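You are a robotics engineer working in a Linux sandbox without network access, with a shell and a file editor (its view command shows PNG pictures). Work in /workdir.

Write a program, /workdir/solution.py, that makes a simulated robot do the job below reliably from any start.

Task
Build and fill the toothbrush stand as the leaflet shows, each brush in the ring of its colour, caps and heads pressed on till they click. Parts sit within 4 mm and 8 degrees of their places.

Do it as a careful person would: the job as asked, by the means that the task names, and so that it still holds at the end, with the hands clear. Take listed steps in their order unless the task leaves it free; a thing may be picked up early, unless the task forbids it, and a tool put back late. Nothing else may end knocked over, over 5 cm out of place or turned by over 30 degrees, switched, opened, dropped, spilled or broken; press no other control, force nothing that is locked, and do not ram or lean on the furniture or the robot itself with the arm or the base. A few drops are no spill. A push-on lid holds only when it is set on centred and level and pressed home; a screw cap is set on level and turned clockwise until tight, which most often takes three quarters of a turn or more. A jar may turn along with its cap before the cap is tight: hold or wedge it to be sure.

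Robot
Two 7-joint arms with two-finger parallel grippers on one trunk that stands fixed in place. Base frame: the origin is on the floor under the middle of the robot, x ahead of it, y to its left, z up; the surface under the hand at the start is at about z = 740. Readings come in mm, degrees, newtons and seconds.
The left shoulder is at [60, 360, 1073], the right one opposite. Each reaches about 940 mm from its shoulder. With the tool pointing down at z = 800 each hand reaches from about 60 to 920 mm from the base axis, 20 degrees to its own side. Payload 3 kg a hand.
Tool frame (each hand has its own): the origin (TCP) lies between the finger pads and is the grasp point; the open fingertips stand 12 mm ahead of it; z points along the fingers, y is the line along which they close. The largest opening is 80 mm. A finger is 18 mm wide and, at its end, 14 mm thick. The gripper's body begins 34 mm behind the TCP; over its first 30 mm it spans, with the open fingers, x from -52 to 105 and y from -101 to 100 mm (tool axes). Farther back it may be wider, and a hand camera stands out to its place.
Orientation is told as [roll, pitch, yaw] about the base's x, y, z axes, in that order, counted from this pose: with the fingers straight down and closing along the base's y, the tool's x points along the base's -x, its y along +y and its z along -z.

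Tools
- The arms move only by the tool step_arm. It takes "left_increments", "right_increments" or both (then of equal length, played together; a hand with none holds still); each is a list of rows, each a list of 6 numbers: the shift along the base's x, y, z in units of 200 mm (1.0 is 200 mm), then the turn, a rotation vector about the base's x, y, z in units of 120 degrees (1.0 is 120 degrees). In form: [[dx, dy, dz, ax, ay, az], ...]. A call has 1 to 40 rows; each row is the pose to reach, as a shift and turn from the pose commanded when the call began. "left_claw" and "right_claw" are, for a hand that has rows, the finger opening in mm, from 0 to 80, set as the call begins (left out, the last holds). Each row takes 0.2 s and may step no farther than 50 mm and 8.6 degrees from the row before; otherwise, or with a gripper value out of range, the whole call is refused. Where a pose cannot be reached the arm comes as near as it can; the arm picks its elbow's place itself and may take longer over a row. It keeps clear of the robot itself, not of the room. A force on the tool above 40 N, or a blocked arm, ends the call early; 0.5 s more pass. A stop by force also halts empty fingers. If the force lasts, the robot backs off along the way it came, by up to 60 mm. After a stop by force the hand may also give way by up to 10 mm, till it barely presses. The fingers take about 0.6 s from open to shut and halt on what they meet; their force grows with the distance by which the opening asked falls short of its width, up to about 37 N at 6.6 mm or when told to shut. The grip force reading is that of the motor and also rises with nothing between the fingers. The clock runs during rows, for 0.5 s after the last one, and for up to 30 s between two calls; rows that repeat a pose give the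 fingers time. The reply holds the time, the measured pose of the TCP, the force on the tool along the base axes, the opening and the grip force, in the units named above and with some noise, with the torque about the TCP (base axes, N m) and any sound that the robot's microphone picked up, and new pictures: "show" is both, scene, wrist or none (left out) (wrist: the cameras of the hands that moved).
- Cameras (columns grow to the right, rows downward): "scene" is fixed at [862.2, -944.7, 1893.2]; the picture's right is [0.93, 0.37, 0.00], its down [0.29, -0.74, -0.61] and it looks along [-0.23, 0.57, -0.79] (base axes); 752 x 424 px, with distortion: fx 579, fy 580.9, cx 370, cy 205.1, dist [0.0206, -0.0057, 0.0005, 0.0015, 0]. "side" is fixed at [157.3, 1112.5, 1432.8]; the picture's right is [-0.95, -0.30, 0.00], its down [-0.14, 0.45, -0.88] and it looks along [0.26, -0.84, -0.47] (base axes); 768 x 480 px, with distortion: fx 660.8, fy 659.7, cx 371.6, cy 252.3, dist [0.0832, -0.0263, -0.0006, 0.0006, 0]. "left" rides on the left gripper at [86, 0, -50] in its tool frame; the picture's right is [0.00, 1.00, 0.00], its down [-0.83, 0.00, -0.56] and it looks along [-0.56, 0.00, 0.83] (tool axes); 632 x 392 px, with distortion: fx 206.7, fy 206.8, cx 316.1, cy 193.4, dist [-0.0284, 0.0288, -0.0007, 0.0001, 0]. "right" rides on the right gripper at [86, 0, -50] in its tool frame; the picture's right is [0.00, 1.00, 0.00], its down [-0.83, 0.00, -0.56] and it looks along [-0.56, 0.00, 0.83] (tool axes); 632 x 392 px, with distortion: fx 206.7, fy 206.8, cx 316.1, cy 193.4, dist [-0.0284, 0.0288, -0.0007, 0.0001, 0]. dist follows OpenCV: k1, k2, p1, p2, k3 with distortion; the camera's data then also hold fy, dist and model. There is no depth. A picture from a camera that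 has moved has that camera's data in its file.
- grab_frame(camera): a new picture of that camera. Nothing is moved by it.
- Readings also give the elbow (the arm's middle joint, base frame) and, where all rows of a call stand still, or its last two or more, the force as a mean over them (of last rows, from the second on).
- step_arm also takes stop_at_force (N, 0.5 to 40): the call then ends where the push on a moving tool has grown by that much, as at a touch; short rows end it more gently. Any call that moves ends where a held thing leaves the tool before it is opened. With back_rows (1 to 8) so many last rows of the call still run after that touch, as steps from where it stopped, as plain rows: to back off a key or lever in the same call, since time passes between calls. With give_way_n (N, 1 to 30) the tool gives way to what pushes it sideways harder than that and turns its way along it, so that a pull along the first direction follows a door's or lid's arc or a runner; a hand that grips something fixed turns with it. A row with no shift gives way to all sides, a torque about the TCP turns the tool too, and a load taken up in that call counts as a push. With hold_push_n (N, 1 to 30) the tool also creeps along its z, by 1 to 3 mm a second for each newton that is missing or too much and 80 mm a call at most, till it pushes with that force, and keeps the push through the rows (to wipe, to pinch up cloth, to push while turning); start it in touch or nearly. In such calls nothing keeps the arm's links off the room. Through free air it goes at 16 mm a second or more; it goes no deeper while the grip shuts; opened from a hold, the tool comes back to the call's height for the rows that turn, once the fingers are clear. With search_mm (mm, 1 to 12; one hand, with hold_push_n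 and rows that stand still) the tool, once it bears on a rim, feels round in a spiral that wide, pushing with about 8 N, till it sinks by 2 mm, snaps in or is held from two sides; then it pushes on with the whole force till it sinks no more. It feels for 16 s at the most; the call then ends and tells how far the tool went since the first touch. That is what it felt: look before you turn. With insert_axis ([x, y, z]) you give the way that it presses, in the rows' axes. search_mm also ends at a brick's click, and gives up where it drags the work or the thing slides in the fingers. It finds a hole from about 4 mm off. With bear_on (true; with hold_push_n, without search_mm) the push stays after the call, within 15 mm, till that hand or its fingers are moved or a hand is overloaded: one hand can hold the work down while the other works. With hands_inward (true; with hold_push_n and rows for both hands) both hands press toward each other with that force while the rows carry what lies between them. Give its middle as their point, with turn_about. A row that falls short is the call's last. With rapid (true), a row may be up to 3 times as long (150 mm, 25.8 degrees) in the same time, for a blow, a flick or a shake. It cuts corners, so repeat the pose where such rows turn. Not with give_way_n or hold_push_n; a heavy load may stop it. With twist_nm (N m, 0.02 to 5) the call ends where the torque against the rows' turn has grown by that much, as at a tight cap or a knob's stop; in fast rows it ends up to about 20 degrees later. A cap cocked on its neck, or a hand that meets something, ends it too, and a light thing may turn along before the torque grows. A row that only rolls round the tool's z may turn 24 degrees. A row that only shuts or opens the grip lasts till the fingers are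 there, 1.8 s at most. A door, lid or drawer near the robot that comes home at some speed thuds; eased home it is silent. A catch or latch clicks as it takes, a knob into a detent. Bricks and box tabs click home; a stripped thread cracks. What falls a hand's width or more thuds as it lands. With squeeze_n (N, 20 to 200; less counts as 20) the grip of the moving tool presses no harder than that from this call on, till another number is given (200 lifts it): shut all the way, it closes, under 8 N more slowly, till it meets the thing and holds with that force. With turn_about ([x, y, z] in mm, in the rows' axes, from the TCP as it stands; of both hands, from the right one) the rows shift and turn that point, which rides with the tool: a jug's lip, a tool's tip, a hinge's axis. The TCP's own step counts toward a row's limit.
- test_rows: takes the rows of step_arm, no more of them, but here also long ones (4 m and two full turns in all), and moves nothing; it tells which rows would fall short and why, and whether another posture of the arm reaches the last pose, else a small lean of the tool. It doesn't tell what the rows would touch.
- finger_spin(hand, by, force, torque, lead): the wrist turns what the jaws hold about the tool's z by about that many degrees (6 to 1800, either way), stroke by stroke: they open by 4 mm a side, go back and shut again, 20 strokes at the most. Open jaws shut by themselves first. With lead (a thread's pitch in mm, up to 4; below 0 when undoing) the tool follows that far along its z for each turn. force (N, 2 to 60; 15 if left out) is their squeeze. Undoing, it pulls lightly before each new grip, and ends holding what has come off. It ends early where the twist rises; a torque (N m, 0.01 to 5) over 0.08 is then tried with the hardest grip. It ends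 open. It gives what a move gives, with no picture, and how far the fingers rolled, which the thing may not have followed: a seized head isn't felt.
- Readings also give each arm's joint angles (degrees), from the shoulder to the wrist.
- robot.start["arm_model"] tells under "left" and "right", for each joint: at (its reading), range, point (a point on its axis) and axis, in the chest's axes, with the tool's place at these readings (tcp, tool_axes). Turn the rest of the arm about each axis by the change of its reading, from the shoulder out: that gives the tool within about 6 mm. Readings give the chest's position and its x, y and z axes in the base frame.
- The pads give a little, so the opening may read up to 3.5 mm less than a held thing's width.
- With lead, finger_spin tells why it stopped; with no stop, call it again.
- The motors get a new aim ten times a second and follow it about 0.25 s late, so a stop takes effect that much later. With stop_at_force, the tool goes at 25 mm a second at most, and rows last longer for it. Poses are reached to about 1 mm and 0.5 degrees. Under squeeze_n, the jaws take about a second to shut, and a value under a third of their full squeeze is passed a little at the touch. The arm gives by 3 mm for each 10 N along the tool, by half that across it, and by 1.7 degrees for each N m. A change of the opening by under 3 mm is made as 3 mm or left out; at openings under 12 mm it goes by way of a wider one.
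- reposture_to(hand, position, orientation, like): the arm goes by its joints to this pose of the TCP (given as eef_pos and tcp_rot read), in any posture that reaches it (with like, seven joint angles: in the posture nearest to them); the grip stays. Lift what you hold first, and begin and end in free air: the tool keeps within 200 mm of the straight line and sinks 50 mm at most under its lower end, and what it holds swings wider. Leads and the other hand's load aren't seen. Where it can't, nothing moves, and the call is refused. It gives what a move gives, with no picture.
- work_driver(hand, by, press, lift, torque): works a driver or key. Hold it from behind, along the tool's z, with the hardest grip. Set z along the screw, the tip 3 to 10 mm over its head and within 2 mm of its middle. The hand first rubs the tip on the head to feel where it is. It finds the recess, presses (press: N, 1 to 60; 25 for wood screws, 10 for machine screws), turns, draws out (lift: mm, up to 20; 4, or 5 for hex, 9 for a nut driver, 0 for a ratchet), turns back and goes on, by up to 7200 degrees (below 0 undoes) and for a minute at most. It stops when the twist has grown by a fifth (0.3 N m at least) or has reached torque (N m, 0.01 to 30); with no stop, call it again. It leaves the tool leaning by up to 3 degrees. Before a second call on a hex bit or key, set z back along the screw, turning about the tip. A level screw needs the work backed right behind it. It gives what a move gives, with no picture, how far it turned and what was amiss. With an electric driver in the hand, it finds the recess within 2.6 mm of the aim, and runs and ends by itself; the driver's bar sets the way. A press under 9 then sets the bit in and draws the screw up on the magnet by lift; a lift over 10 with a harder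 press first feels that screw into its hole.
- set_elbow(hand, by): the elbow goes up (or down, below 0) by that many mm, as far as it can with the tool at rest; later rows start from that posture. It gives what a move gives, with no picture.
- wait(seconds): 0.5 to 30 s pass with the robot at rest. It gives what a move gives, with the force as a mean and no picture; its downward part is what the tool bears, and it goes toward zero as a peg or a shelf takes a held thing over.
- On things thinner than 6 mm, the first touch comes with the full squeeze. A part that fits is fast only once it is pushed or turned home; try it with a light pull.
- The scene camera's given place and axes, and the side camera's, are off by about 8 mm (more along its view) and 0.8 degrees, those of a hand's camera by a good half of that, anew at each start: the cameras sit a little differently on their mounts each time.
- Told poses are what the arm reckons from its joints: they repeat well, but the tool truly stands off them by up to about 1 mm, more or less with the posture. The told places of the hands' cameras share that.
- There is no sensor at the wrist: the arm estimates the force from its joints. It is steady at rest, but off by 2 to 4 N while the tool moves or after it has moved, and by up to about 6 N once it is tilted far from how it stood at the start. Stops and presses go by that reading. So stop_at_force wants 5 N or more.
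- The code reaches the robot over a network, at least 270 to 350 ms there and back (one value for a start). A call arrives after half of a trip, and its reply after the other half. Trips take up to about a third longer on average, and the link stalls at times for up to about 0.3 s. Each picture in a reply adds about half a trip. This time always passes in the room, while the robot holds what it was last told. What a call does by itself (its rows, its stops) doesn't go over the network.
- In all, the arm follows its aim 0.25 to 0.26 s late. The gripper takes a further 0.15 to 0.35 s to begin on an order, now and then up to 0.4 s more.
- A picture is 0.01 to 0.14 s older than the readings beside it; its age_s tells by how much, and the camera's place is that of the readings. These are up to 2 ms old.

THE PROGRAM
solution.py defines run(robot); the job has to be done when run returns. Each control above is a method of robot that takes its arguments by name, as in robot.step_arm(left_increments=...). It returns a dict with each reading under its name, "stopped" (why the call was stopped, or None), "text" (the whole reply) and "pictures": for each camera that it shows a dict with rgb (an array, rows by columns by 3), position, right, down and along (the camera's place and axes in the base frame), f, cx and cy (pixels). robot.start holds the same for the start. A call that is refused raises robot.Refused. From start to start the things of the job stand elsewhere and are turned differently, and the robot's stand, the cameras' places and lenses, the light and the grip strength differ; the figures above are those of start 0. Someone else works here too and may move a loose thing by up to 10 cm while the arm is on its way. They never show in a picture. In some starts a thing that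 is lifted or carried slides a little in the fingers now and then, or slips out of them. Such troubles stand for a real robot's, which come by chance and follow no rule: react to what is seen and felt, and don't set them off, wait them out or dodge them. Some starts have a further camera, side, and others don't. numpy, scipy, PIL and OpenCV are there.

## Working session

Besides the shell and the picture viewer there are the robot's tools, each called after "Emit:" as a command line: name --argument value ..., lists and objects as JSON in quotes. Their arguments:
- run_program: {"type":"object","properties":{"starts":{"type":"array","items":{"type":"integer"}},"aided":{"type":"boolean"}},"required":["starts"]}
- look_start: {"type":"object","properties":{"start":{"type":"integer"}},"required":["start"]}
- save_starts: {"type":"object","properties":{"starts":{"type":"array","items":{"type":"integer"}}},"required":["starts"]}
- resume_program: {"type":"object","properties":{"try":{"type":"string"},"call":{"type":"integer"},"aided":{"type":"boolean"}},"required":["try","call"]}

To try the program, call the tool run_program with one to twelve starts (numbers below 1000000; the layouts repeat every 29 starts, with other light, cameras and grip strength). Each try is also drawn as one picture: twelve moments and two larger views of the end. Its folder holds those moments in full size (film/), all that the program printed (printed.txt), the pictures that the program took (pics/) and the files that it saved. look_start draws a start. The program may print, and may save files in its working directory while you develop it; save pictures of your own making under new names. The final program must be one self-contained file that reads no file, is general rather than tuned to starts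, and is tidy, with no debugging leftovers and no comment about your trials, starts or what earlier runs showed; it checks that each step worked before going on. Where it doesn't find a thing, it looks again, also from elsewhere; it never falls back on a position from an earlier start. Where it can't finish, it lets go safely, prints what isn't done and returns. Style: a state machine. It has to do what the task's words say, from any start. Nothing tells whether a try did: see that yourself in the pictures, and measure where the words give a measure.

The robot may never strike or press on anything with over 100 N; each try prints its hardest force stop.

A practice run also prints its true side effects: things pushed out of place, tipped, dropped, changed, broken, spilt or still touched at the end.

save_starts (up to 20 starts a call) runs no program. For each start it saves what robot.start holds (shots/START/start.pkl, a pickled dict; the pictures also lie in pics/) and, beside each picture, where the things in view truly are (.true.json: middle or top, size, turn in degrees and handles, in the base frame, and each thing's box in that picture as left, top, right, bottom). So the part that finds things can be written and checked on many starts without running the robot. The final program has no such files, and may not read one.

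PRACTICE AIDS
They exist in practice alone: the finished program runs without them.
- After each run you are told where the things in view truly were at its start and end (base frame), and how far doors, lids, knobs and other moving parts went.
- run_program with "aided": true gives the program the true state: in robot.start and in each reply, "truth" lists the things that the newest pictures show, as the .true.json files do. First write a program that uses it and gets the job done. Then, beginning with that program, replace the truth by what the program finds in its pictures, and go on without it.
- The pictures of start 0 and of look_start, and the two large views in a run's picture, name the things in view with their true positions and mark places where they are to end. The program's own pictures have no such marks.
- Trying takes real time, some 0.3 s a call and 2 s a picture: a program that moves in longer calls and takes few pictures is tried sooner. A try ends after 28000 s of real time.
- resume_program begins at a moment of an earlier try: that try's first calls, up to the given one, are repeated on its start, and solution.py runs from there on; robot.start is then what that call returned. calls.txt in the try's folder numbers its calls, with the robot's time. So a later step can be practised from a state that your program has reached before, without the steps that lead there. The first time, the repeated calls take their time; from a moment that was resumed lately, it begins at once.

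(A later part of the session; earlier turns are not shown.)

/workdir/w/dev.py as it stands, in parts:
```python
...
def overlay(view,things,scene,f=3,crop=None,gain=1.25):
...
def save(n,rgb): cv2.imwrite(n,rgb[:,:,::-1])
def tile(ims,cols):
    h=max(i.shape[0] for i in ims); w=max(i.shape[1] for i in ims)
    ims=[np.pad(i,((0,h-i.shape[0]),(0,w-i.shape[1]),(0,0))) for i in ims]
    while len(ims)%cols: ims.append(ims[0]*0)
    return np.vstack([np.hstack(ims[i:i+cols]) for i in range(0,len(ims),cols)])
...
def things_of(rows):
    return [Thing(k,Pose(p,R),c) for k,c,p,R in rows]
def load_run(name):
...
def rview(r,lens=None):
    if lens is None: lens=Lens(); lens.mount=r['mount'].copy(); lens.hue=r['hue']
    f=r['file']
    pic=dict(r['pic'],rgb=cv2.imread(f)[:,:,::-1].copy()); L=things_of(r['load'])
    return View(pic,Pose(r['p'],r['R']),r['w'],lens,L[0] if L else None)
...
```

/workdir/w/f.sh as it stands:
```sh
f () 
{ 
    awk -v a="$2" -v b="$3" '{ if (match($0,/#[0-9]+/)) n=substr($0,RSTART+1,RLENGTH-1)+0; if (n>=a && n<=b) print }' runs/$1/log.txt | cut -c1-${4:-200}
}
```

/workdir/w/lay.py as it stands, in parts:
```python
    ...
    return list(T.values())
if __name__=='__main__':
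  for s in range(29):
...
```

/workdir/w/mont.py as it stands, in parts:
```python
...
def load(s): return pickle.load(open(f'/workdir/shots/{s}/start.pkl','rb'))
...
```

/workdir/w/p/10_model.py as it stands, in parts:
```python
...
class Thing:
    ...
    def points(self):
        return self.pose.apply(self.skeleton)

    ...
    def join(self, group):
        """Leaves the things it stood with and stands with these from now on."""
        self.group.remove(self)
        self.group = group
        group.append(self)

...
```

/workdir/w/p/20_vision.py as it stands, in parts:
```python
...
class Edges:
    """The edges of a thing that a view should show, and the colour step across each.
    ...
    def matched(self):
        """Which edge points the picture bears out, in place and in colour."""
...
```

View /workdir/w/a.png

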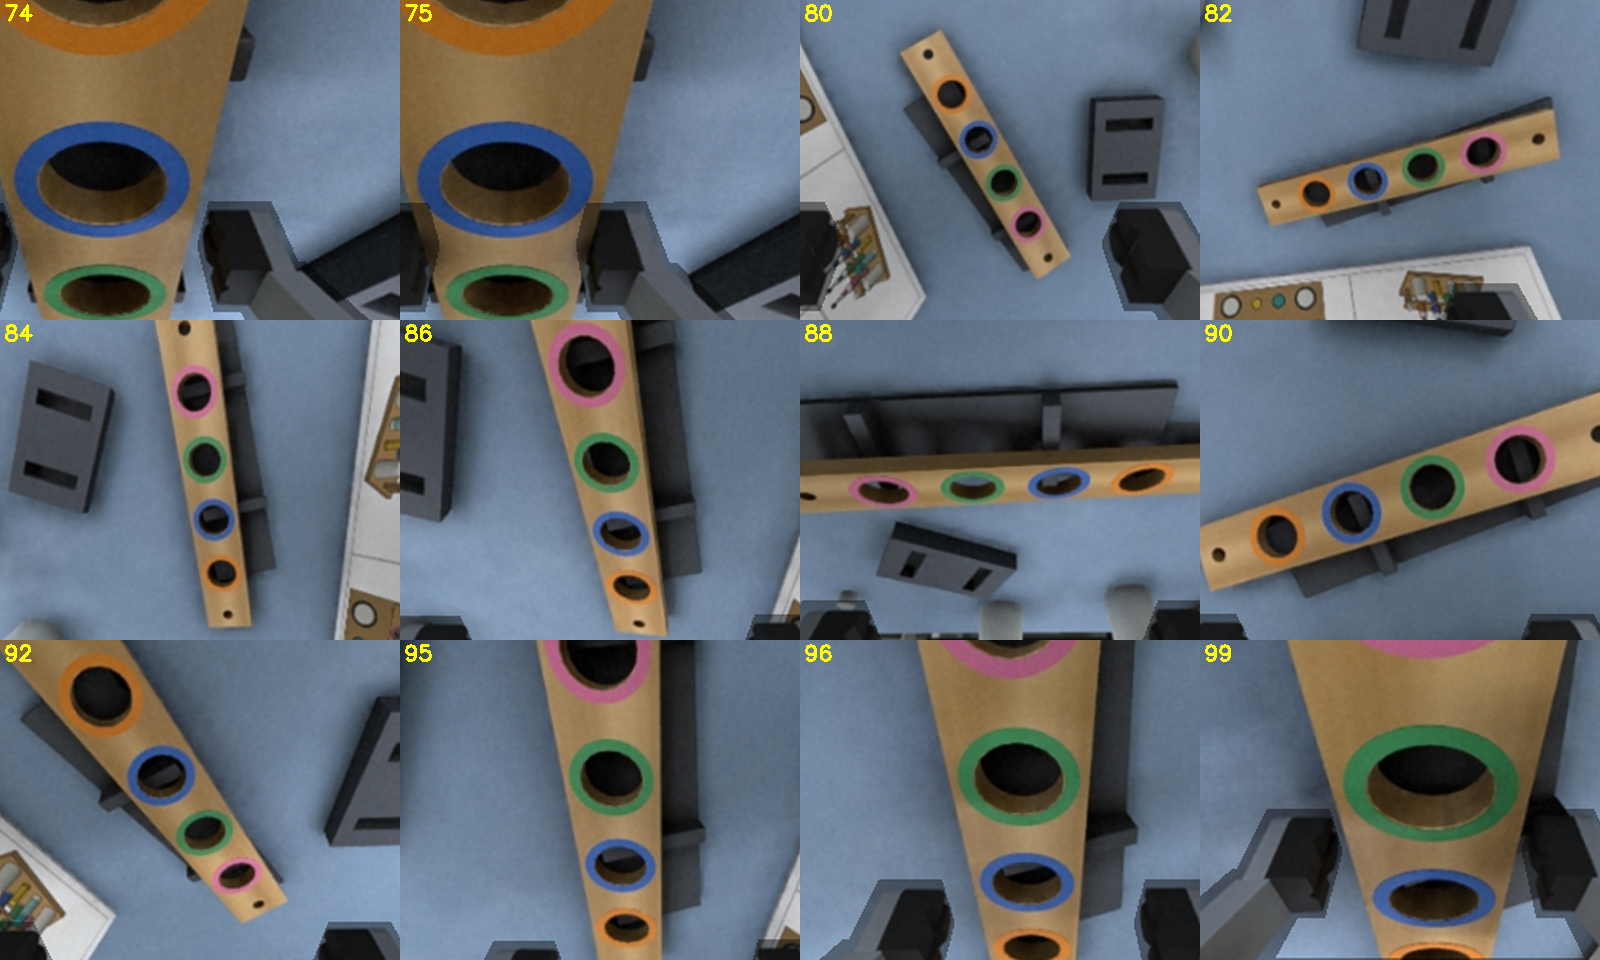

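```bash
cd /workdir; grep -h "'shelf': Handling" w/p_old*/50* | sort | uniq -c; for r in runs/0*/; do [ -f $r/log.txt ] && ! grep -q DROP $r/log.txt && awk -v r=$(basename $r) '/^==/{s=$4} /SHIFT|SLIPPED/{print r, s, $0}' $r/log.txt | cut -c1-110; done | grep -v "^0[01]" | tail -110
```

```text
      7     'shelf': Handling(0, {0: 44, 180: 44}, 20, (0,), False, (), 0),
      2     'shelf': Handling(0, {0: 44, 180: 44}, 200, 20, (0,), False),
020_start152 ('board',   SHIFT [ 0.  -0.   3.4] r[0. 0. 0.]
020_start152 ('shelf',   SHIFT [-1.3 -0.4 -1.3] r[-0.  -4.3  0.8]
020_start153 ('timer',   SHIFT [-1.2 -0.  -0.7] r[ 0.  -1.4 -0. ]
020_start154 ('cup',   SHIFT [ 1.5 -0.  -0.7] r[0.  1.1 0. ]
020_start155 ('handle',   SHIFT [-0.8 -0.1 -1.6] r[ 0.  -0.4 -0. ]
020_start155 ('timer',    SLIPPED [ 454.9 -364.6  844.9] 0.0 stopped in row 10 (right hand): the held thing le
020_start155 ('dispenser',   SHIFT [-4.9 -0.  -0.1] r[ 0.  -3.6  0.1]
020_start155 ('cup',    SLIPPED [405.7  61.4 823.7] 12.9 stopped in row 10 (left hand): the held thing left th
020_start155 ('cup',    SLIPPED [418.5  -6.6 842.8] 17.2 stopped in row 11 (left hand): the held thing left th
020_start156 ('handle',   SHIFT [-2.8  0.  -2.2] r[-0.  -1.5  0.1]
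020_start156 ('dispenser',   SHIFT [ 0.  -0.   3.1] r[0. 0. 0.]
020_start157 ('head',   SHIFT [ 0.5 -0.   3.8] r[ 0.   1.6 -0.1]
020_start157 ('cup',   SHIFT [-0.   0.  15.5] r[-0. -0.  0.]
020_start157 ('cup',   SHIFT [-0.9  0.   1.7] r[-0.  -1.4 -0. ]
020_start157 ('cup',    SLIPPED [412.8 391.1 843.3] 4.3 stopped in row 10 (left hand): the held thing left the
020_start158 ('shelf',    SLIPPED [772.2 267.8 813.5] 0.0 stopped in row 4 (left hand): the held thing left th
020_start158 ('cap',   SHIFT [ 0. -0.  2.] r[ 0.  0. -0.]
020_start158 ('timer',    SLIPPED [ 558.  -144.2  923.1] 0.0 stopped in row 7 (left hand): the held thing left
020_start158 ('dispenser',   SHIFT [-0.7 -0.   1.6] r[ 0.  -0.6  0. ]
020_start158 ('cup',    SLIPPED [613.8 385.2 842.3] 8.2 stopped in row 4 (left hand): the held thing left the 
020_start159 ('shelf',   SHIFT [ 0. -0.  5.] r[ 0. -0. -0.]
021_start164 ('handle',   SHIFT [1.3 0.  2.5] r[ 0.   0.9 -0. ]
021_start164 ('head',   SHIFT [-0.   0.   2.2] r[-0. -0. -0.]
021_start169 ('handle',   SHIFT [-1.1 -0.1  1.6] r[ 0.  -0.6  0. ]
021_start169 ('dispenser',   SHIFT [-4. -0. -0.] r[ 0.  -2.5  0. ]
021_start173 ('cap',   SHIFT [ 0.  -0.   2.4] r[ 0.  0. -0.]
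021_start173 ('head',   SHIFT [ 0.   0.  15.6] r[-0.  0. -0.]
021_start173 ('head',   SHIFT [0.  0.  6.2] r[-0.  0. -0.]
021_start173 ('head',   SHIFT [-6.7 -0.   4.2] r[-0.  -6.5  0. ]
021_start181 ('handle',    SLIPPED [ 764.9 -476.5  976.2] 0.0 stopped in row 5 (right hand): the held thing le
022_start181 ('handle',   SHIFT [0.  0.  3.3] r[-0.  0.  0.]
023_start194 ('handle',   SHIFT [0.9 0.1 0.8] r[-0.   0.4  0. ]
023_start239 ('shelf',   SHIFT [1.7 0.8 0.6] r[0.  8.1 1.5]
023_start239 ('shelf',   SHIFT [-2.7 -0.7  1. ] r[-0.  -7.6 -1.5]
023_start239 ('shelf',   SHIFT [ 1.4  0.4 -0.1] r[-0.   3.7  0.7]
023_start239 ('shelf',   SHIFT [-0.   0.  -3.2] r[ 0. -0. -0.]
023_start268 ('board',    SLIPPED [ 587.6 -103.9  834.7] 0.0 stopped in row 5 (right hand): the held thing lef
023_start268 ('board',   SHIFT [ 0.  -0.   3.4] r[ 0.  0. -0.]
023_start268 ('timer',    SLIPPED [658.2 -11.5 846. ] 0.0 stopped in row 4 (right hand): the held thing left t
023_start268 ('timer',   SHIFT [-1.   0.   2.6] r[-0.  -0.9 -0. ]
025_start326 ('shelf',   SHIFT [-1.6 -0.1  6.7] r[ 0. -5. -0.]
026_start326 ('shelf',   SHIFT [-1.1  0.   2.6] r[-0.  -4.9  0. ]
026_start326 ('cap',   SHIFT [0. 0. 3.] r[-0.  0. -0.]
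026_start326 ('handle',   SHIFT [-0.   0.1  3.1] r[-0. -0.  0.]
026_start326 ('timer',   SHIFT [-0.9 -0.  -1.1] r[ 0. -1. -0.]
029_start404 ('handle',   SHIFT [-2.5 -0.  -3.4] r[ 0.  -1.3  0. ]
029_start404 ('head',   SHIFT [-0.  0.  4.] r[-0. -0.  0.]
029_start404 ('dispenser',    SLIPPED [ 497.3 -308.4  867.8] 0.0 stopped in row 4 (right hand): the held thing
029_start407 ('handle',    SLIPPED [ 653.7 -521.4  926. ] 0.0 stopped in row 4 (right hand): the held thing le
029_start407 ('handle',   SHIFT [-1.2 -0.1 -0.9] r[ 0.  -0.6 -0. ]
029_start407 ('cup',   SHIFT [ 1.3 -0.   2.7] r[0.  0.7 0. ]
029_start416 ('shelf',   SHIFT [-0.   0.   2.6] r[-0.  0.  0.]
029_start416 ('cup',   SHIFT [0.  0.  6.2] r[-0.  0.  0.]
029_start417 ('board',   SHIFT [ 0.  -0.  14.8] r[ 0.  0. -0.]
029_start417 ('head',    SLIPPED [ 524.3 -159.2  868.4] 0.0 stopped in row 10 (right hand): the held thing lef
029_start417 ('head',    SLIPPED [ 399.5 -317.3  803.5] 0.0 stopped in row 17 (right hand): the held thing lef
032_start417 ('head',   SHIFT [-0.  -0.  -1.6] r[-0. -0. -0.]
038_start500 ('timer',   SHIFT [-1.6 -0.  -0.8] r[ 0.  -1.7  0. ]
038_start500 ('dispenser',   SHIFT [0.  0.  2.5] r[-0.  0. -0.]
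038_start501 ('handle',    SLIPPED [ 684.3 -310.1  886.5] 0.0 stopped in row 4 (right hand): the held thing le
038_start501 ('timer',    SLIPPED [ 686.9 -432.4  863.8] 0.0 stopped in row 8 (right hand): the held thing lef
038_start501 ('timer',    SLIPPED [ 481.2 -179.9  844.9] 0.0 stopped in row 16 (right hand): the held thing le
038_start505 ('timer',   SHIFT [-1.8 -0.  -0.8] r[ 0.  -1.8  0. ]
038_start506 ('board',    SLIPPED [595.6 217.3 839.3] 0.0 stopped in row 4 (right hand): the held thing left t
038_start506 ('head',   SHIFT [-0.  -0.   1.8] r[ 0. -0. -0.]
038_start506 ('cup',   SHIFT [0.  0.  2.4] r[-0.  0. -0.]
039_start511 ('shelf',    SLIPPED [672.6 239.6 814.2] 8.5 stopped in row 6 (left hand): the held thing left th
039_start511 ('shelf',    SLIPPED [685.8 285.9 813. ] 33.4 stopped in row 4 (left hand): the held thing left t
039_start511 ('shelf',    SLIPPED [690.4 292.7 811.9] 0.0 stopped in row 4 (left hand): the held thing left th
039_start513 ('head',   SHIFT [-3.8 -0.   1.2] r[ 0.  -6.1 -0. ]
039_start513 ('head',   SHIFT [-6.5  0.   4.1] r[-0.  -9.6 -0. ]
039_start514 ('dispenser',   SHIFT [ 3.7 -0.  -0.2] r[ 0.   2.4 -0. ]
039_start516 ('handle',    SLIPPED [ 732.6 -283.5  924.7] 0.0 stopped in row 4 (right hand): the held thing le
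039_start516 ('dispenser',   SHIFT [ 0.  -0.   2.4] r[ 0.  0. -0.]
039_start517 ('cap',   SHIFT [-0.   0.   7.1] r[-0. -0.  0.]
039_start518 ('head',   SHIFT [ 2.   0.  -1.9] r[-0.   3.1  0. ]
```

```bash
cd /workdir; . w/f.sh; f 039_start513 238 294 210 | grep -v "  search" | grep -v next_step | grep -v "fit base" | grep -v "fit shelf" | cut -c1-190
```

```text
   #238 t666 r n4 [683. -10. 990.] h131/7 e[0.3 0.2 0.3] 0.1 F[-1.0, 0.9, -0.3] w31.9 q3:18    LOOK
  fit green handle v2 d(tool)[0.04, -0.02, -0.05] r[0. 0. 0.] -> [680.9 -10.2 748.4] y80.1 l0.2 q0.74/281 c0.94
== plan #238 ('head', 'blue', 26.0) 
== approach #239 ('head', 'blue', 26.0) blue head right cost 1.9 spin 0 end [690.8  40.7 860. ] tilt 7>7
   #240 t673 r n21 [ 768.3 -228.   897.8] h-33/7 e[-0.3  0.4 -0.6] 0.4 F[-0.6, 0.7, 1.8] w31.9 q3:-7    
   #241 t675 r n6 [ 781.  -259.2  885.7] h-56/7 e[0.2 0.4 0.4] 0.2 F[-1.4, 1.4, 0.2] w31.9 q3:-11    LOOK
  fit blue head v1 d(tool)[-0.55, 0.28, -0.08] r[0. 0. 0.] -> [ 781.4 -260.   746. ] y-106.2 l0.0 q0.85/186 c0.65
   #242 t677 r n3 [ 781.9 -260.4  833.6] h-56/7 e[ 0.5 -0.4  0.3] 0.2 F[-1.0, -0.8, 1.5] w31.9 q3:-10    LOOK
  fit blue head v2 d(tool)[0.17, 0.17, 0.03] r[0. 0. 0.] -> [ 781.4 -259.7  746. ] y-106.2 l0.0 q0.87/378 c0.74
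== grasp #242 ('head', 'blue', 26.0) 
   #243 t678 r n1 [ 780.5 -260.   829.5] h-56/7 e[-0.9 -0.3 -0.1] 0.2 F[-0.6, -0.6, 1.9] w31.9 q3:-10    
   #244 t682 r n14 [ 782.1 -259.8  782.9] h-57/7 e[ 0.7 -0.1 -0.5] 0.4 F[-0.6, 1.5, -2.0] w31.9 q3:-9 {'stop_at_force': 10}   
   #245 t683 r n1 [ 782.1 -259.7  783. ] h-56/7 e[0.  0.1 0.1] 0.1 F[-0.5, 1.6, -1.7] w31.9 q3:-9    LOOK
  fit blue head v1 d(tool)[-0.31, 0.1, -0.01] r[-0. -0. -0.] -> [ 781.7 -259.9  746. ] y-106.1 l0.0 q0.81/194 c0.28
  fit blue head v3 d(tool)[0.22, -0.04, 0.01] r[-0. -0. -0.] -> [ 781.5 -259.8  746. ] y-106.1 l0.0 q0.85/572 c0.58
   #246 t685 r n2 [ 782.1 -259.7  782.9] h-56/7 e[ 0.   0.  -0.1] 0.0 F[-0.5, 1.7, -1.7] w9.5 q3:-9    LOOK
  fit blue head v1 d(tool)[-0.0, 0.07, 0.0] r[-0. -0. -0.] -> [ 781.6 -259.7  746. ] y-106.1 l0.0 q0.36/125 c0.17
== carry #246 ('head', 'blue', 26.0) 
   #247 t694 r n32 [701.1   4.2 983.6] h106/7 e[-0.3  0.   0.7] 0.4 F[-0.1, 1.8, -1.4] w9.5 q3:15    
   #248 t696 r n6 [690.4  41.1 952.9] h129/7 e[0.1 0.5 0. ] 0.2 F[-1.8, 0.5, 0.1] w9.5 q3:19    LOOK
== align #248 ('head', 'blue', 26.0) 
  fit blue handle v1 d(tool)[-0.03, 0.21, -0.04] r[0.2 0.1 0. ] -> [690.6  40.5 748.1] y79.0 l0.2 q0.75/209 c0.56
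   #249 t697 r n2 [689.7  39.8 936.2] h129/7 e[ 0.  -0.5 -0.8] 0.2 F[-0.8, 1.1, 1.0] w9.5 q3:19    LOOK
  SHIFT [-3.8 -0.   1.2] r[ 0.  -6.1 -0. ]
== carry #249 ('head', 'blue', 26.0) 
   #250 t700 r n4 [689.7  40.8 955.7] h129/13 e[0.2 0.3 1.3] 0.1 F[-0.9, 1.0, 0.1] w9.5 q3:16    LOOK
== align #250 ('head', 'blue', 26.0) 
  fit blue handle v1 d(tool)[0.04, -0.04, -0.04] r[0.  0.1 0. ] -> [690.7  40.6 748.3] y79.0 l0.2 q0.73/211 c0.86
   #251 t702 r n2 [689.8  41.  938. ] h129/13 e[ 0.3  0.3 -0.6] 0.2 F[-0.8, 2.6, 0.3] w9.5 q3:16    LOOK
  fit blue handle v2 d(tool)[0.13, -0.11, -0.04] r[ 0. -0. -0.] -> [690.9  40.5 748.5] y79.0 l0.3 q0.73/418 c0.80
   #252 t705 r n2 [688.8  39.7 923.7] h129/13 e[-0.8 -0.7 -0.1] 0.1 F[-2.2, 1.8, 0.6] w9.5 q3:16    LOOK
  fit blue handle v3 d(tool)[0.08, -0.04, -0.06] r[ 0.  0. -0.] -> [690.8  40.5 748.5] y79.0 l0.3 q0.74/606 c0.75
== insert #252 ('head', 'blue', 26.0) target [690.1  40.4 860.5] y79.5 l0.0
   #253 t709 r n6 [689.5  40.4 916.8] h129/13 e[ 0.1 -0.1  0. ] 0.1 F[-0.8, 1.4, 2.3] w9.5 q3:16 {'stop_at_force': 12}   
== lower #253 ('head', 'blue', 26.0) height 18.0 err(tool) [  0.1  -0.1 -18. ] heard False
   #254 t712 r n21 [690.2  41.1 912.9] h129/13 e[ 0.7  0.7 21.1] 0.0 F[-0.4, 1.7, 2.1] w9.5 q3:16 {'stop_at_force': 8}  9 (right hand): the force on the tool changed by as much as  
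== missed #254 ('head', 'blue', 26.0) height 14.1 err(tool) [  0.   -1.1 -14.1] heard False
   #255 t713 r n4 [689.8  41.  955.1] h129/13 e[-0.4 -0.1  0.3] 0.0 F[0.7, 1.9, -1.5] w9.5 q3:16    LOOK
== align #255 ('head', 'blue', 26.0) 
  fit blue handle v1 d(tool)[0.06, -0.06, -0.03] r[0.  0.1 0. ] -> [690.9  40.6 748.5] y79.0 l0.4 q0.72/210 c0.86
   #256 t715 r n2 [689.4  40.2 938.8] h129/13 e[ 0.  -0.3  0.1] 0.2 F[0.8, 3.3, 0.4] w9.5 q3:16    LOOK
  fit blue handle v2 d(tool)[0.14, -0.11, -0.04] r[0.1 0.1 0. ] -> [691.1  40.5 748.4] y79.0 l0.5 q0.75/418 c0.81
   #257 t718 r n2 [690.1  40.7 923.2] h129/13 e[ 0.7  0.2 -0.5] 0.1 F[0.8, 0.3, 0.1] w9.5 q3:16    LOOK
  fit blue handle v3 d(tool)[0.11, -0.06, -0.09] r[ 0.  0. -0.] -> [691.2  40.4 748.5] y79.0 l0.5 q0.75/609 c0.73
== insert #257 ('head', 'blue', 26.0) target [690.   40.3 860.5] y79.5 l0.0
   #258 t722 r n6 [688.7  40.6 916.9] h129/13 e[-0.6  0.2  0.1] 0.1 F[0.0, 0.7, 1.3] w9.2 q3:16 {'stop_at_force': 12}   
   #259 t724 r n6 [689.2  40.2 916.5] h129/13 e[ 0.2 -0.3 -0.3] 0.1 F[0.5, 1.0, 0.0] w9.2 q3:16 {'stop_at_force': 12}   
== lower #259 ('head', 'blue', 26.0) height 17.7 err(tool) [  0.1   0.3 -17.7] heard False
   #260 t727 r n21 [689.8  40.7 912.8] h129/13 e[ 0.6  0.5 21. ] 0.0 F[0.3, -0.2, 1.6] w9.2 q3:16 {'stop_at_force': 8}  8 (right hand): the force on the tool changed by as much as  
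== missed #260 ('head', 'blue', 26.0) height 14.0 err(tool) [  0.1  -0.5 -14. ] heard False
   #261 t744 r n3 [691.6  40.7 913. ] h128/13 e[1.8 0.  0.2] 1.1 F[-0.6, 1.8, 8.0] w9.2 q3:15 {'hold_push_n': 10, 'search_mm': 3, 'insert_axis': [0, 0, -1]}   
   #262 t746 r n4 [691.2  39.7 949.3] h129/13 e[-0.4 -1.  -5.5] 1.0 F[-1.3, 2.4, 2.0] w9.2 q3:16    LOOK
== align #262 ('head', 'blue', 26.0) 
  fit blue handle v1 d(tool)[0.04, 0.08, -0.02] r[ 0. -0.  0.] -> [691.3  40.6 748.7] y79.1 l0.5 q0.73/210 c0.86
   #263 t748 r n2 [689.6  40.6 938.8] h129/13 e[ 0.1 -0.  -0.2] 0.2 F[-0.5, 1.6, 2.7] w9.2 q3:16    LOOK
  fit blue handle v2 d(tool)[0.05, 0.03, -0.02] r[-0.1 -0.  -0. ] -> [691.1  40.4 748.8] y79.1 l0.5 q0.73/416 c0.75
   #264 t750 r n2 [689.4  40.7 924.3] h129/14 e[0.  0.3 0.2] 0.6 F[0.0, 1.0, 2.1] w9.2 q3:16    LOOK
  fit blue handle v3 d(tool)[-0.02, 0.07, -0.08] r[-0. -0. -0.] -> [691.   40.4 748.9] y79.1 l0.4 q0.73/606 c0.72
== insert #264 ('head', 'blue', 26.0) target [690.   40.3 860.9] y79.6 l0.0
   #265 t754 r n6 [689.   40.8 917.2] h130/13 e[-0.3  0.4  0. ] 0.4 F[-0.3, 0.7, 1.2] w9.2 q3:16 {'stop_at_force': 12}   
   #266 t756 r n6 [689.2  40.4 917.3] h129/13 e[ 0.1 -0.2  0.1] 0.2 F[0.6, 0.7, 0.1] w9.2 q3:16 {'stop_at_force': 12}   
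== lower #266 ('head', 'blue', 26.0) height 18.1 err(tool) [ -0.2   0.  -18.1] heard False
   #267 t759 r n21 [689.9  40.9 912.8] h129/13 e[ 0.7  0.5 20.6] 0.0 F[-0.3, 0.2, 0.6] w9.2 q3:16 {'stop_at_force': 8}  10 (right hand): the force on the tool changed by as much as 
== missed #267 ('head', 'blue', 26.0) height 13.6 err(tool) [ -0.2  -0.8 -13.6] heard False
   #268 t761 r n4 [689.2  40.2 954.9] h129/13 e[-0.7 -0.7 -0.3] 0.0 F[-1.3, 1.9, -0.7] w9.2 q3:16    LOOK
== align #268 ('head', 'blue', 26.0) 
  fit blue handle v1 d(tool)[0.01, -0.04, -0.04] r[-0.1  0.  -0. ] -> [691.   40.4 748.8] y79.1 l0.4 q0.73/210 c0.62
   #269 t763 r n2 [689.1  40.1 939.3] h129/13 e[-0.3 -0.4  0.2] 0.2 F[-0.9, 0.7, 1.9] w9.2 q3:16    LOOK
  fit blue handle v2 d(tool)[0.06, 0.06, -0.06] r[ 0. -0. -0.] -> [691.   40.3 749. ] y79.1 l0.4 q0.75/418 c0.65
   #270 t766 r n2 [689.2  40.6 924.1] h129/14 e[-0.2  0.2 -0.2] 0.6 F[-0.8, 1.9, 2.2] w9.2 q3:16    LOOK
  SHIFT [-6.5  0.   4.1] r[-0.  -9.6 -0. ]
== carry #270 ('head', 'blue', 26.0) 
   #271 t769 r n7 [689.5  41.1 960.4] h129/22 e[0.5 0.2 0.7] 0.4 F[0.5, -0.3, -1.0] w9.2 q3:12    LOOK
== align #271 ('head', 'blue', 26.0) 
  fit blue handle v1 d(tool)[-0.03, 0.03, -0.05] r[-0.   0.1 -0. ] -> [691.2  40.3 748.9] y79.2 l0.5 q0.72/209 c0.33
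   #272 t771 r n2 [689.2  40.7 943.4] h129/23 e[ 0.2 -0.3 -0.2] 0.4 F[-0.4, 2.2, 0.6] w9.2 q3:12    LOOK
  fit blue handle v2 d(tool)[0.15, 0.0, 0.01] r[-0.  0. -0.] -> [691.1  40.2 748.8] y79.2 l0.5 q0.68/405 c0.46
   #273 t774 r n2 [689.1  41.2 927.9] h129/22 e[ 0.1  0.3 -0.6] 0.5 F[-0.7, 2.6, 0.5] w9.2 q3:12    LOOK
  fit blue handle v3 d(tool)[0.12, 0.02, -0.03] r[ 0.   0.1 -0. ] -> [691.2  40.2 748.8] y79.2 l0.5 q0.64/581 c0.57
== insert #273 ('head', 'blue', 26.0) target [690.1  40.5 860.8] y79.5 l0.0
   #274 t778 r n6 [688.8  41.2 922.4] h129/23 e[-0.2  0.2  0.9] 0.3 F[1.1, 3.4, 1.4] w9.2 q3:12 {'stop_at_force': 12}   
== lower #274 ('head', 'blue', 26.0) height 18.9 err(tool) [ -0.2  -0.1 -18.9] heard False
   #275 t782 r n22 [689.3  41.1 913.2] h129/23 e[ 0.5 -0.1 16.7] 0.3 F[0.7, 2.2, 1.2] w9.2 q3:12 {'stop_at_force': 8}  13 (right hand): the force on the tool changed by as much as 
== press #275 ('head', 'blue', 26.0) height 9.7 err(tool) [ 0.3 -0.7 -9.7] heard False
   #276 t787 r n24 [689.8  41.2 897.7] h129/23 e[0.5 0.1 8.2] 0.4 F[-0.2, -1.8, 12.7] w9.2 q3:11 {'stop_at_force': 26}   
   #277 t788 r n1 [689.4  41.4 897.8] h129/23 e[-0.9  0.1 -8.1] 0.4 F[-0.4, 0.0, 0.3] w9.2 q3:11    
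   #278 t794 r n24 [693.2  43.  897.1] h129/23 e[ 3.8  1.6 23.3] 1.3 F[-1.8, 2.2, 1.7] w9.5 q3:11 {'stop_at_force': 34}  24 (right hand): the force on the tool changed by as much as 
== release #278 ('head', 'blue', 26.0) height -6.4 err(tool) [ 1.7 -5.3  6.4] heard False
   #279 t796 r n2 [693.5  43.  896.1] h129/23 e[ 0.3  0.  -1. ] 0.0 F[-2.1, 1.6, -1.8] w32.5 q3:11    
== verify #279 ('head', 'blue', 26.0) 
   #280 t798 r n5 [693.2  42.8 948. ] h129/23 e[-0.3 -0.2  0.4] 0.0 F[0.0, 2.9, 0.4] w32.5 q3:12    LOOK
   #281 t800 r n4 [693.7  43.2 991.1] h129/23 e[ 0.2  0.2 -0.5] 0.1 F[-1.2, 1.6, 0.5] w32.5 q3:12    LOOK
  fit blue handle v2 d(tool)[0.15, -0.1, 0.03] r[ 0.1 -0.   0. ] -> [691.3  40.1 749. ] y79.2 l0.5 q0.71/265 c0.38
  fit blue head v2 d(tool)[2.36, -0.52, 1.94] r[1.3 0.2 0.5] -> [692.5  38.2 860.2] y79.7 l1.4 q0.19/311 c0.00
== find #281 ('head', 'blue', 26.0) blue head [690.2  40.2 861. ] y79.6 l0.0
   #283 t804 r n11 [ 671.2  -94.7 1100.9] h80/12 e[ 0.5 -0.2  0.6] 0.2 F[0.0, 2.4, -0.1] w79.5 q3:16    LOOK
   #285 t808 r n14 [ 557.5   39.5 1099.8] h0/12 e[-0.8  0.1 -0.5] 0.4 F[-0.9, 2.3, 2.6] w79.5 q3:14    LOOK
   #287 t814 r n21 [ 679.1   43.3 1135.4] h162/14 e[0.6 0.  0.5] 0.2 F[-0.1, -0.1, -1.4] w79.5 q3:28    
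   #288 t816 r n8 [ 706.9   44.3 1142.8] h-160/20 e[-0.4  0.2 -0.4] 0.4 F[-1.2, 0.1, -0.2] w79.5 q3:36    LOOK
  locate blue head 0.57 [787.1  47.2 766.5] y-121.7 l93.5
== examine #288 ('head', 'blue', 26.0) blue head [787.1  47.2 766.5] y-121.7 l93.5
   #291 t826 r n9 [773.3  14.  881.3] h-160/5 e[-0.4 -0.  -0.1] 0.3 F[1.1, 2.2, 0.3] w79.5 q3:18    LOOK
  locate blue head 0.88 [786.4  46.2 766.1] y-121.5 l92.5
  orient blue head [786.2  46.1 765.4] y-114.0 l91.2 centre [758.1   7.3 763.9] axis [-0.51, -0.86, -0.02] b0.88
== plan #291 ('head', 'blue', 26.0) 
   #292 t847 r n24 [ 602.5 -538.7 1017.8] h31/1 e[0.3 0.2 0.1] 0.2 F[-0.3, 2.9, 0.5] w79.5 q3:-12    
   #293 t850 r n10 [ 540.2 -740.5 1060. ] h-30/0 e[ 0.2 -0.5  0. ] 0.3 F[0.5, 1.0, 0.8] w79.5 q3:-24    
== plan #293 ('head', 'blue', 26.0) 
== give_up #293 ('head', 'blue', 26.0) 
== finish #293 ('head', 'blue', 26.0) 
   #294 t862 r n1 [ 540.5 -739.4 1060. ] h-30/0 e[0.5 0.6 0. ] 0.4 F[0.3, 0.2, 1.1] w79.5 q3:-24    
```

```bash
cd /workdir/w; cat > s8.py <<'EOF'
from dev import *
R=load_run(sys.argv[1]); ims=[]
for n in map(int,sys.argv[2].split(',')):
    r=R[n]; v=rview(r); S=things_of(r['scene'])
    im=overlay(v,v.load,S,2.2,(226,130,406,350)).copy(); cv2.putText(im,f"{n}",(4,20),0,.7,(255,255,0),2); ims.append(im)
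save('a.png',tile(ims,5))
EOF
python3 -c "
from dev import *
R=load_run('039_start513'); print([(n,R[n]['state']) for n in R if n>238])"
```

```text
[(241, 'approach'), (242, 'approach'), (245, 'grasp'), (246, 'grasp'), (248, 'carry'), (249, 'align'), (250, 'carry'), (251, 'align'), (252, 'align'), (255, 'missed'), (256, 'align'), (257, 'align'), (262, 'missed'), (263, 'align'), (264, 'align'), (268, 'missed'), (269, 'align'), (270, 'align'), (271, 'carry'), (272, 'align'), (273, 'align'), (280, 'verify'), (281, 'verify'), (283, 'find'), (285, 'find'), (288, 'find'), (291, 'examine')]
```

```bash
cd /workdir/w; cat > s8.py <<'EOF'
from dev import *
R=load_run(sys.argv[1]); ims=[]
for n in map(int,sys.argv[2].split(',')):
    r=R[n]; v=rview(r); S=things_of(r['scene'])
    im=overlay(v,v.load,S,2.6,(256,150,376,392)).copy(); cv2.putText(im,f"{n}",(4,20),0,.7,(255,255,0),2); ims.append(im)
save('a.png',tile(ims,6))
EOF
python3 s8.py 039_start513 245,246,248,249,250,252,255,264,268,270,271,273
```

```text
(no output)
```

View /workdir/w/a.png

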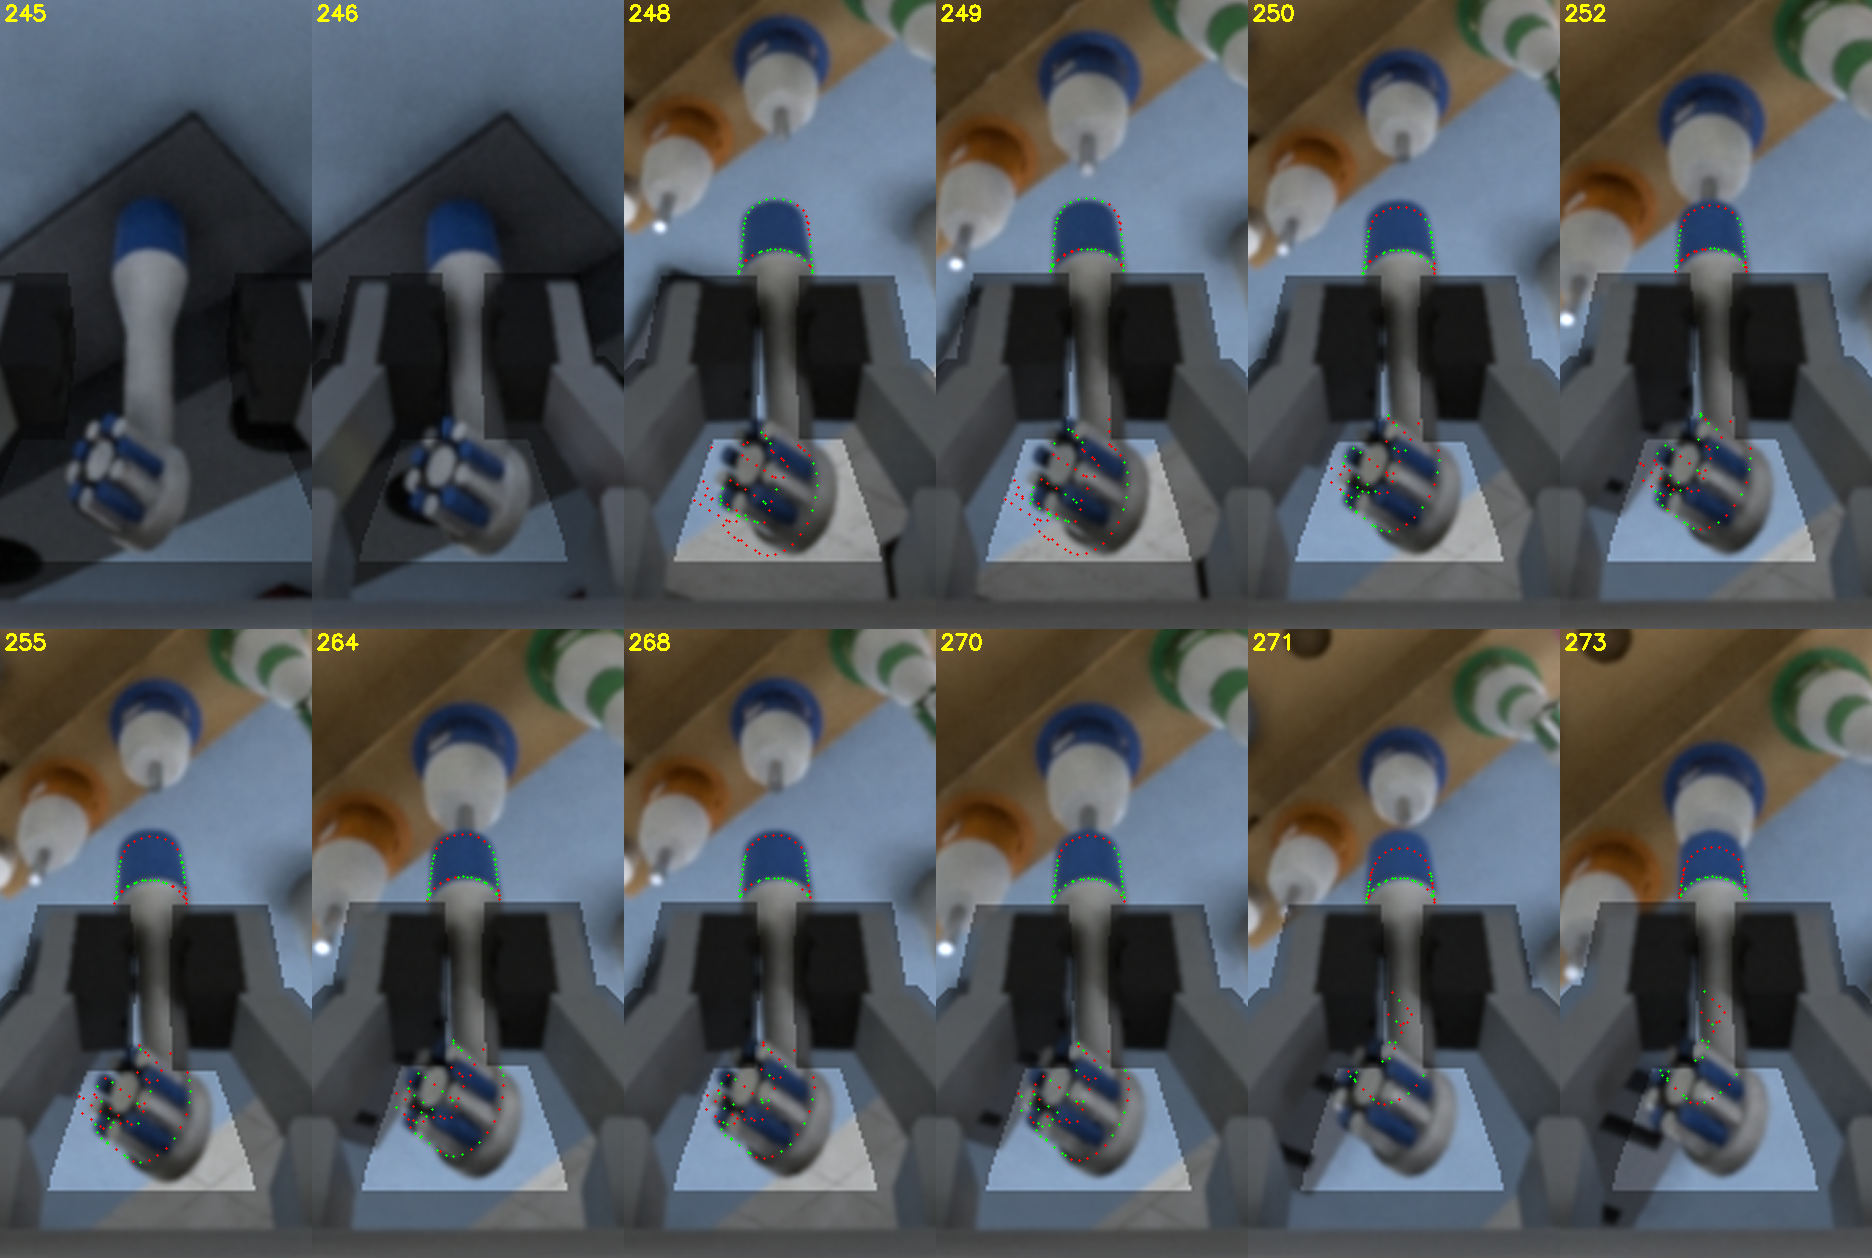

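```bash
cd /workdir; cat > w/t47.py <<'EOF'
import glob,re,os,sys
for d in sorted(glob.glob('/workdir/runs/0[1-9]*')):
    if not os.path.exists(d+'/log.txt') or int(os.path.basename(d)[:3])<int(sys.argv[1]): continue
    seq=[];kind=None
    for l in open(d+'/log.txt'):
        if l.startswith('== approach'):
            if seq: print(os.path.basename(d),kind,' '.join(seq))
            seq=[]; kind=l.split("'")[1]+l.split()[2]+' t'+l.split('tilt ')[-1].strip()
        elif 'SHIFT' in l:
            v=[float(x) for x in re.findall(r'-?\d+\.\d*',l)]; seq.append(f'S({v[0]:.1f},{v[2]:.1f},r{v[4]:.1f})')
        elif l.startswith('== missed'): seq.append('MISS'+l.split('height ')[1].split()[0])
        elif l.startswith('== set_down'): seq.append('setdown')
        elif l.startswith('== release') and seq: seq.append('rel'+l.split('height ')[1].split()[0])
    if seq: print(os.path.basename(d),kind,' '.join(seq))
EOF
python3 w/t47.py 18
```

```text
018_start123 shelf#80 t15>15 MISS20.7 S(-0.9,-0.5,r-0.5) rel1.0
018_start123 head#227 t14>14 S(-0.7,1.3,r-0.9) rel0.9
018_start123 head#247 t14>14 S(-0.8,0.9,r-1.1) rel1.1
018_start123 cup#355 t7>7 S(1.1,0.8,r0.6) rel0.8
018_start135 shelf#70 t0>0 setdown rel-7.2
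018_start135 handle#234 t0>0 S(-0.0,2.5,r-0.0) rel-0.4
018_start135 handle#269 t0>0 S(1.0,3.9,r0.4) rel-0.0
018_start136 shelf#230 t0>0 S(0.0,3.8,r-0.0) rel1.0
018_start136 handle#289 t0>0 S(-1.5,-1.3,r-0.8) rel1.7
018_start140 cap#81 t7>7 S(0.0,7.4,r0.0) S(0.0,-3.2,r0.0) S(0.0,3.5,r0.0) MISS-10.9 setdown rel-13.0
018_start140 cap#121 t7>7 S(-0.0,-2.7,r-0.0) setdown rel-1.3
018_start140 cap#165 t42>42 S(0.0,3.9,r0.0) rel-4.4
018_start140 head#294 t7>7 S(-0.0,1.9,r-0.0) rel-0.4
018_start140 cup#368 t7>7 S(1.0,-0.9,r0.7) rel0.2
018_start140 cup#387 t7>7 S(4.2,-1.2,r3.9) rel1.3
018_start144 cup#296 t7>7 S(1.3,-1.0,r0.9) rel0.6
019_start148 cup#436 t7>7 S(2.5,-0.9,r2.0) rel0.9
019_start149 shelf#119 t7>0 MISS9.6 S(0.8,-0.1,r3.9) MISS10.5 rel0.2
020_start151 shelf#69 t0>0 MISS19.7 rel0.3
020_start152 board#75 t0>0 S(0.0,3.4,r0.0) rel0.0
020_start152 shelf#94 t25>25 MISS8.9 S(-1.3,-1.3,r-4.3) MISS20.8 MISS20.6 MISS20.5 MISS10.3 setdown setdown
020_start153 timer#257 t7>7 S(-1.2,-0.7,r-1.4) rel0.2
020_start154 cup#293 t7>7 S(1.5,-0.7,r1.1) rel0.5
020_start155 handle#173 t0>0 S(-0.8,-1.6,r-0.4) rel1.5
020_start155 dispenser#358 t2>0 S(-4.9,-0.1,r-3.6) rel0.5
020_start155 cup#474 t7>7 setdown rel-6.7
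020_start156 handle#142 t0>0 S(-2.8,-2.2,r-1.5) rel2.4
020_start156 dispenser#283 t0>0 S(0.0,3.1,r0.0) rel-0.1
020_start157 head#222 t7>7 S(0.5,3.8,r1.6) rel-0.8
020_start157 cup#298 t0>0 MISS18.0 S(-0.0,15.5,r-0.0) S(-0.9,1.7,r-1.4) rel1.5
020_start158 shelf#95 t0>0 MISS19.9 MISS19.7 rel0.4
020_start158 cap#120 t7>7 S(0.0,2.0,r0.0) setdown rel-4.9
020_start158 dispenser#411 t0>0 S(-0.7,1.6,r-0.6) rel0.1
020_start159 shelf#71 t0>0 S(0.0,5.0,r-0.0) rel-0.0
021_start164 handle#193 t7>7 S(1.3,2.5,r0.9) rel0.2
021_start164 head#229 t7>7 S(-0.0,2.2,r-0.0) rel0.4
021_start165 timer#285 t7>7 setdown setdown
021_start169 handle#153 t7>7 S(-1.1,1.6,r-0.6) rel-0.1
021_start169 dispenser#293 t5>7 S(-4.0,-0.0,r-2.5) rel0.7
021_start173 cap#126 t14>14 S(0.0,2.4,r0.0) setdown rel-4.5
021_start173 head#266 t0>0 S(0.0,15.6,r0.0) MISS-11.8 S(0.0,6.2,r0.0) S(-6.7,4.2,r-6.5) setdown setdown rel-12.5
021_start181 board#80 t0>0 MISS9.7 MISS10.0 rel0.1
022_start181 handle#301 t7>7 S(0.0,3.3,r0.0) rel0.5
023_start194 handle#176 t0>0 S(0.9,0.8,r0.4) rel-0.5
023_start239 shelf#87 t31>31 MISS20.5 MISS20.7 S(1.7,0.6,r8.1) S(-2.7,1.0,r-7.6) MISS18.3 S(1.4,-0.1,r3.7) MISS16.4 S(-0.0,-3.2,r-0.0) MISS19.6 setdown setdown
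023_start268 board#194 t0>0 S(0.0,3.4,r0.0) rel0.0
023_start268 timer#449 t14>14 S(-1.0,2.6,r-0.9) rel-0.2
025_start326 shelf#107 t28>28 MISS17.2 S(-1.6,6.7,r-5.0) rel0.8
026_start326 shelf#125 t35>35 MISS13.1 S(-1.1,2.6,r-4.9) MISS13.0 rel0.2
026_start326 cap#182 t14>14 S(0.0,3.0,r0.0) setdown rel-5.2
026_start326 handle#233 t7>7 S(-0.0,3.1,r-0.0) rel-0.1
026_start326 timer#357 t14>14 S(-0.9,-1.1,r-1.0) rel0.9
028_start426 shelf#66 t0>0 MISS9.5 rel0.5
029_start404 handle#136 t0>0 S(-2.5,-3.4,r-1.3) rel3.6
029_start404 head#224 t7>7 S(-0.0,4.0,r-0.0) rel-0.9
029_start407 handle#184 t7>7 S(-1.2,-0.9,r-0.6) rel0.2
029_start407 cup#343 t7>7 S(1.3,2.7,r0.7) rel0.8
029_start416 shelf#75 t0>0 S(-0.0,2.6,r0.0) rel1.0
029_start416 cup#321 t7>7 S(0.0,6.2,r0.0) rel0.2
029_start417 board#38 t7>7 S(0.0,14.8,r0.0) rel0.2
032_start417 head#374 t0>0 S(-0.0,-1.6,r-0.0) rel0.7
035_start441 shelf#237 t14>14 MISS20.2 MISS19.6 rel-0.2
035_start441 cap#261 t0>0 MISS9.5 rel1.1
035_start441 cap#355 t21>0 S(-0.0,-1.9,r0.0) rel-3.0
035_start441 cup#758 t7>7 S(1.9,-1.3,r1.5) rel0.9
035_start442 timer#563 t14>14 S(-1.3,-0.8,r-1.3) rel-0.1
038_start500 timer#307 t14>14 S(-1.6,-0.8,r-1.7) rel0.2
038_start500 dispenser#325 t0>0 S(0.0,2.5,r0.0) rel0.8
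038_start502 board#35 t0>0 MISS8.9 rel-0.5
038_start505 timer#258 t14>14 S(-1.8,-0.8,r-1.8) rel0.6
038_start506 head#214 t0>0 S(-0.0,1.8,r-0.0) rel0.4
038_start506 cup#330 t0>0 S(0.0,2.4,r0.0) rel-0.4
039_start509 shelf#72 t0>0 MISS20.4 rel-0.3
039_start512 shelf#87 t0>0 MISS10.6 rel0.1
039_start513 head#239 t7>7 S(-3.8,1.2,r-6.1) MISS14.1 MISS14.0 MISS13.6 S(-6.5,4.1,r-9.6) rel-6.4
039_start514 dispenser#296 t2>0 MISS9.1 S(3.7,-0.2,r2.4) MISS9.2 rel-0.0
039_start516 dispenser#304 t0>0 S(0.0,2.4,r0.0) rel1.1
039_start517 shelf#65 t7>7 MISS10.1 MISS10.4 rel-0.0
039_start517 cap#110 t49>49 S(-0.0,7.1,r-0.0) setdown rel-7.0
039_start518 head#191 t0>0 S(2.0,-1.9,r3.1) MISS17.9 rel1.2
```

```bash
cd /workdir/w; cat > t48.py <<'EOF'
from dev import *
import os
def pairs(pattern,kinds):
    for d in sorted(glob.glob('/workdir/runs/'+pattern)):
        run=os.path.basename(d); R=load_run(run); N=sorted(R)
        for g,a,b in zip(N,N[1:],N[2:]):
            if (R[g]['state'],R[a]['state'],R[b]['state'])==('grasp','carry','align') and R[a]['load'][0][0] in kinds:
                yield run,b,[rview(R[a]),rview(R[b])],things_of(R[b]['scene']),R[g]
if __name__=='__main__':
    ims=[]
    for run,n,V,S,g in pairs(sys.argv[1],sys.argv[2].split(',')):
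        v=V[1]; e=Edges(v,v.load[0],S); m=e.matched(); top=e.points[:,2]>40
        print(run,n,'low %.2f/%d top %.2f/%d'%(m[~top].mean(),(~top).sum(),m[top].mean() if top.any() else 0,top.sum()))
        if top.any() and (m[top].mean()<0.5 or m[~top].mean()<.7):
            im=overlay(v,v.load,S,2.2,(276,200,356,392)).copy(); cv2.putText(im,f"{run[-3:]} {n}",(4,20),0,.6,(255,255,0),2); ims.append(im)
    save('a.png',tile(ims[:30],10))
EOF
python3 t48.py '03[89]*' head | awk '{printf "%s %s %s %s | ", substr($1,10),$2,$4,$6; if(NR%4==0)print ""}'
```

```text
500 240 0.95/64 0.47/93 | 500 258 0.98/65 0.59/99 | 500 276 0.88/65 0.54/91 | 500 295 0.97/64 0.58/89 | 
501 226 0.93/58 0.56/89 | 501 244 0.93/56 0.51/78 | 501 263 0.96/50 0.49/79 | 501 281 0.98/57 0.64/98 | 
502 206 1.00/61 0.56/80 | 502 225 0.92/65 0.42/77 | 502 241 0.95/55 0.48/62 | 502 258 0.97/59 0.70/71 | 
503 222 0.93/54 0.52/90 | 503 238 0.85/55 0.60/68 | 503 257 0.98/49 0.53/72 | 503 274 1.00/49 0.57/69 | 
504 203 0.90/59 0.36/85 | 504 220 0.92/51 0.55/91 | 504 237 0.78/55 0.44/84 | 504 253 0.89/55 0.43/87 | 
505 196 0.78/59 0.48/71 | 505 214 0.51/57 0.38/77 | 505 231 0.89/56 0.52/81 | 505 249 1.00/55 0.49/77 | 
506 222 0.50/56 0.48/83 | 506 244 0.52/63 0.43/93 | 506 263 0.46/63 0.61/93 | 506 282 0.70/63 0.57/93 | 
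507 197 0.91/55 0.52/82 | 507 215 0.91/55 0.52/63 | 507 234 0.98/49 0.48/71 | 507 251 0.88/56 0.59/63 | 
508 196 0.96/57 0.54/94 | 508 215 0.77/52 0.38/66 | 508 232 0.93/56 0.45/89 | 508 250 0.96/56 0.49/93 | 
509 208 0.98/56 0.58/90 | 509 227 0.93/56 0.49/76 | 509 246 0.91/57 0.53/90 | 509 266 0.92/52 0.59/75 | 
510 196 0.95/63 0.46/65 | 510 213 0.98/63 0.50/66 | 510 230 0.93/59 0.51/71 | 510 247 0.96/54 0.57/63 | 
512 226 0.97/63 0.59/93 | 512 246 0.90/63 0.53/94 | 512 263 0.86/49 0.57/77 | 512 282 0.96/56 0.52/90 | 
513 208 0.46/59 0.47/95 | 513 229 0.69/55 0.51/84 | 513 249 0.71/52 0.29/78 | 514 196 0.89/63 0.57/92 | 
514 216 0.78/63 0.47/94 | 514 234 0.77/64 0.61/93 | 514 254 0.78/49 0.37/71 | 516 220 0.64/58 0.41/82 | 
516 239 0.95/56 0.57/83 | 516 258 0.95/55 0.51/85 | 516 276 0.90/51 0.67/67 | 517 224 0.95/57 0.46/87 | 
517 241 0.95/55 0.65/81 | 517 261 0.90/63 0.42/80 | 517 281 0.84/58 0.60/91 | 518 199 0.68/56 0.55/77 | 
518 224 0.55/62 0.41/85 | 518 243 0.63/63 0.45/86 | 518 261 0.42/62 0.39/83 | 521 240 0.91/64 0.31/39 | 
521 257 0.56/62 0.53/49 | 521 275 0.93/59 0.46/59 | 521 294 0.95/63 0.48/52 | 
```

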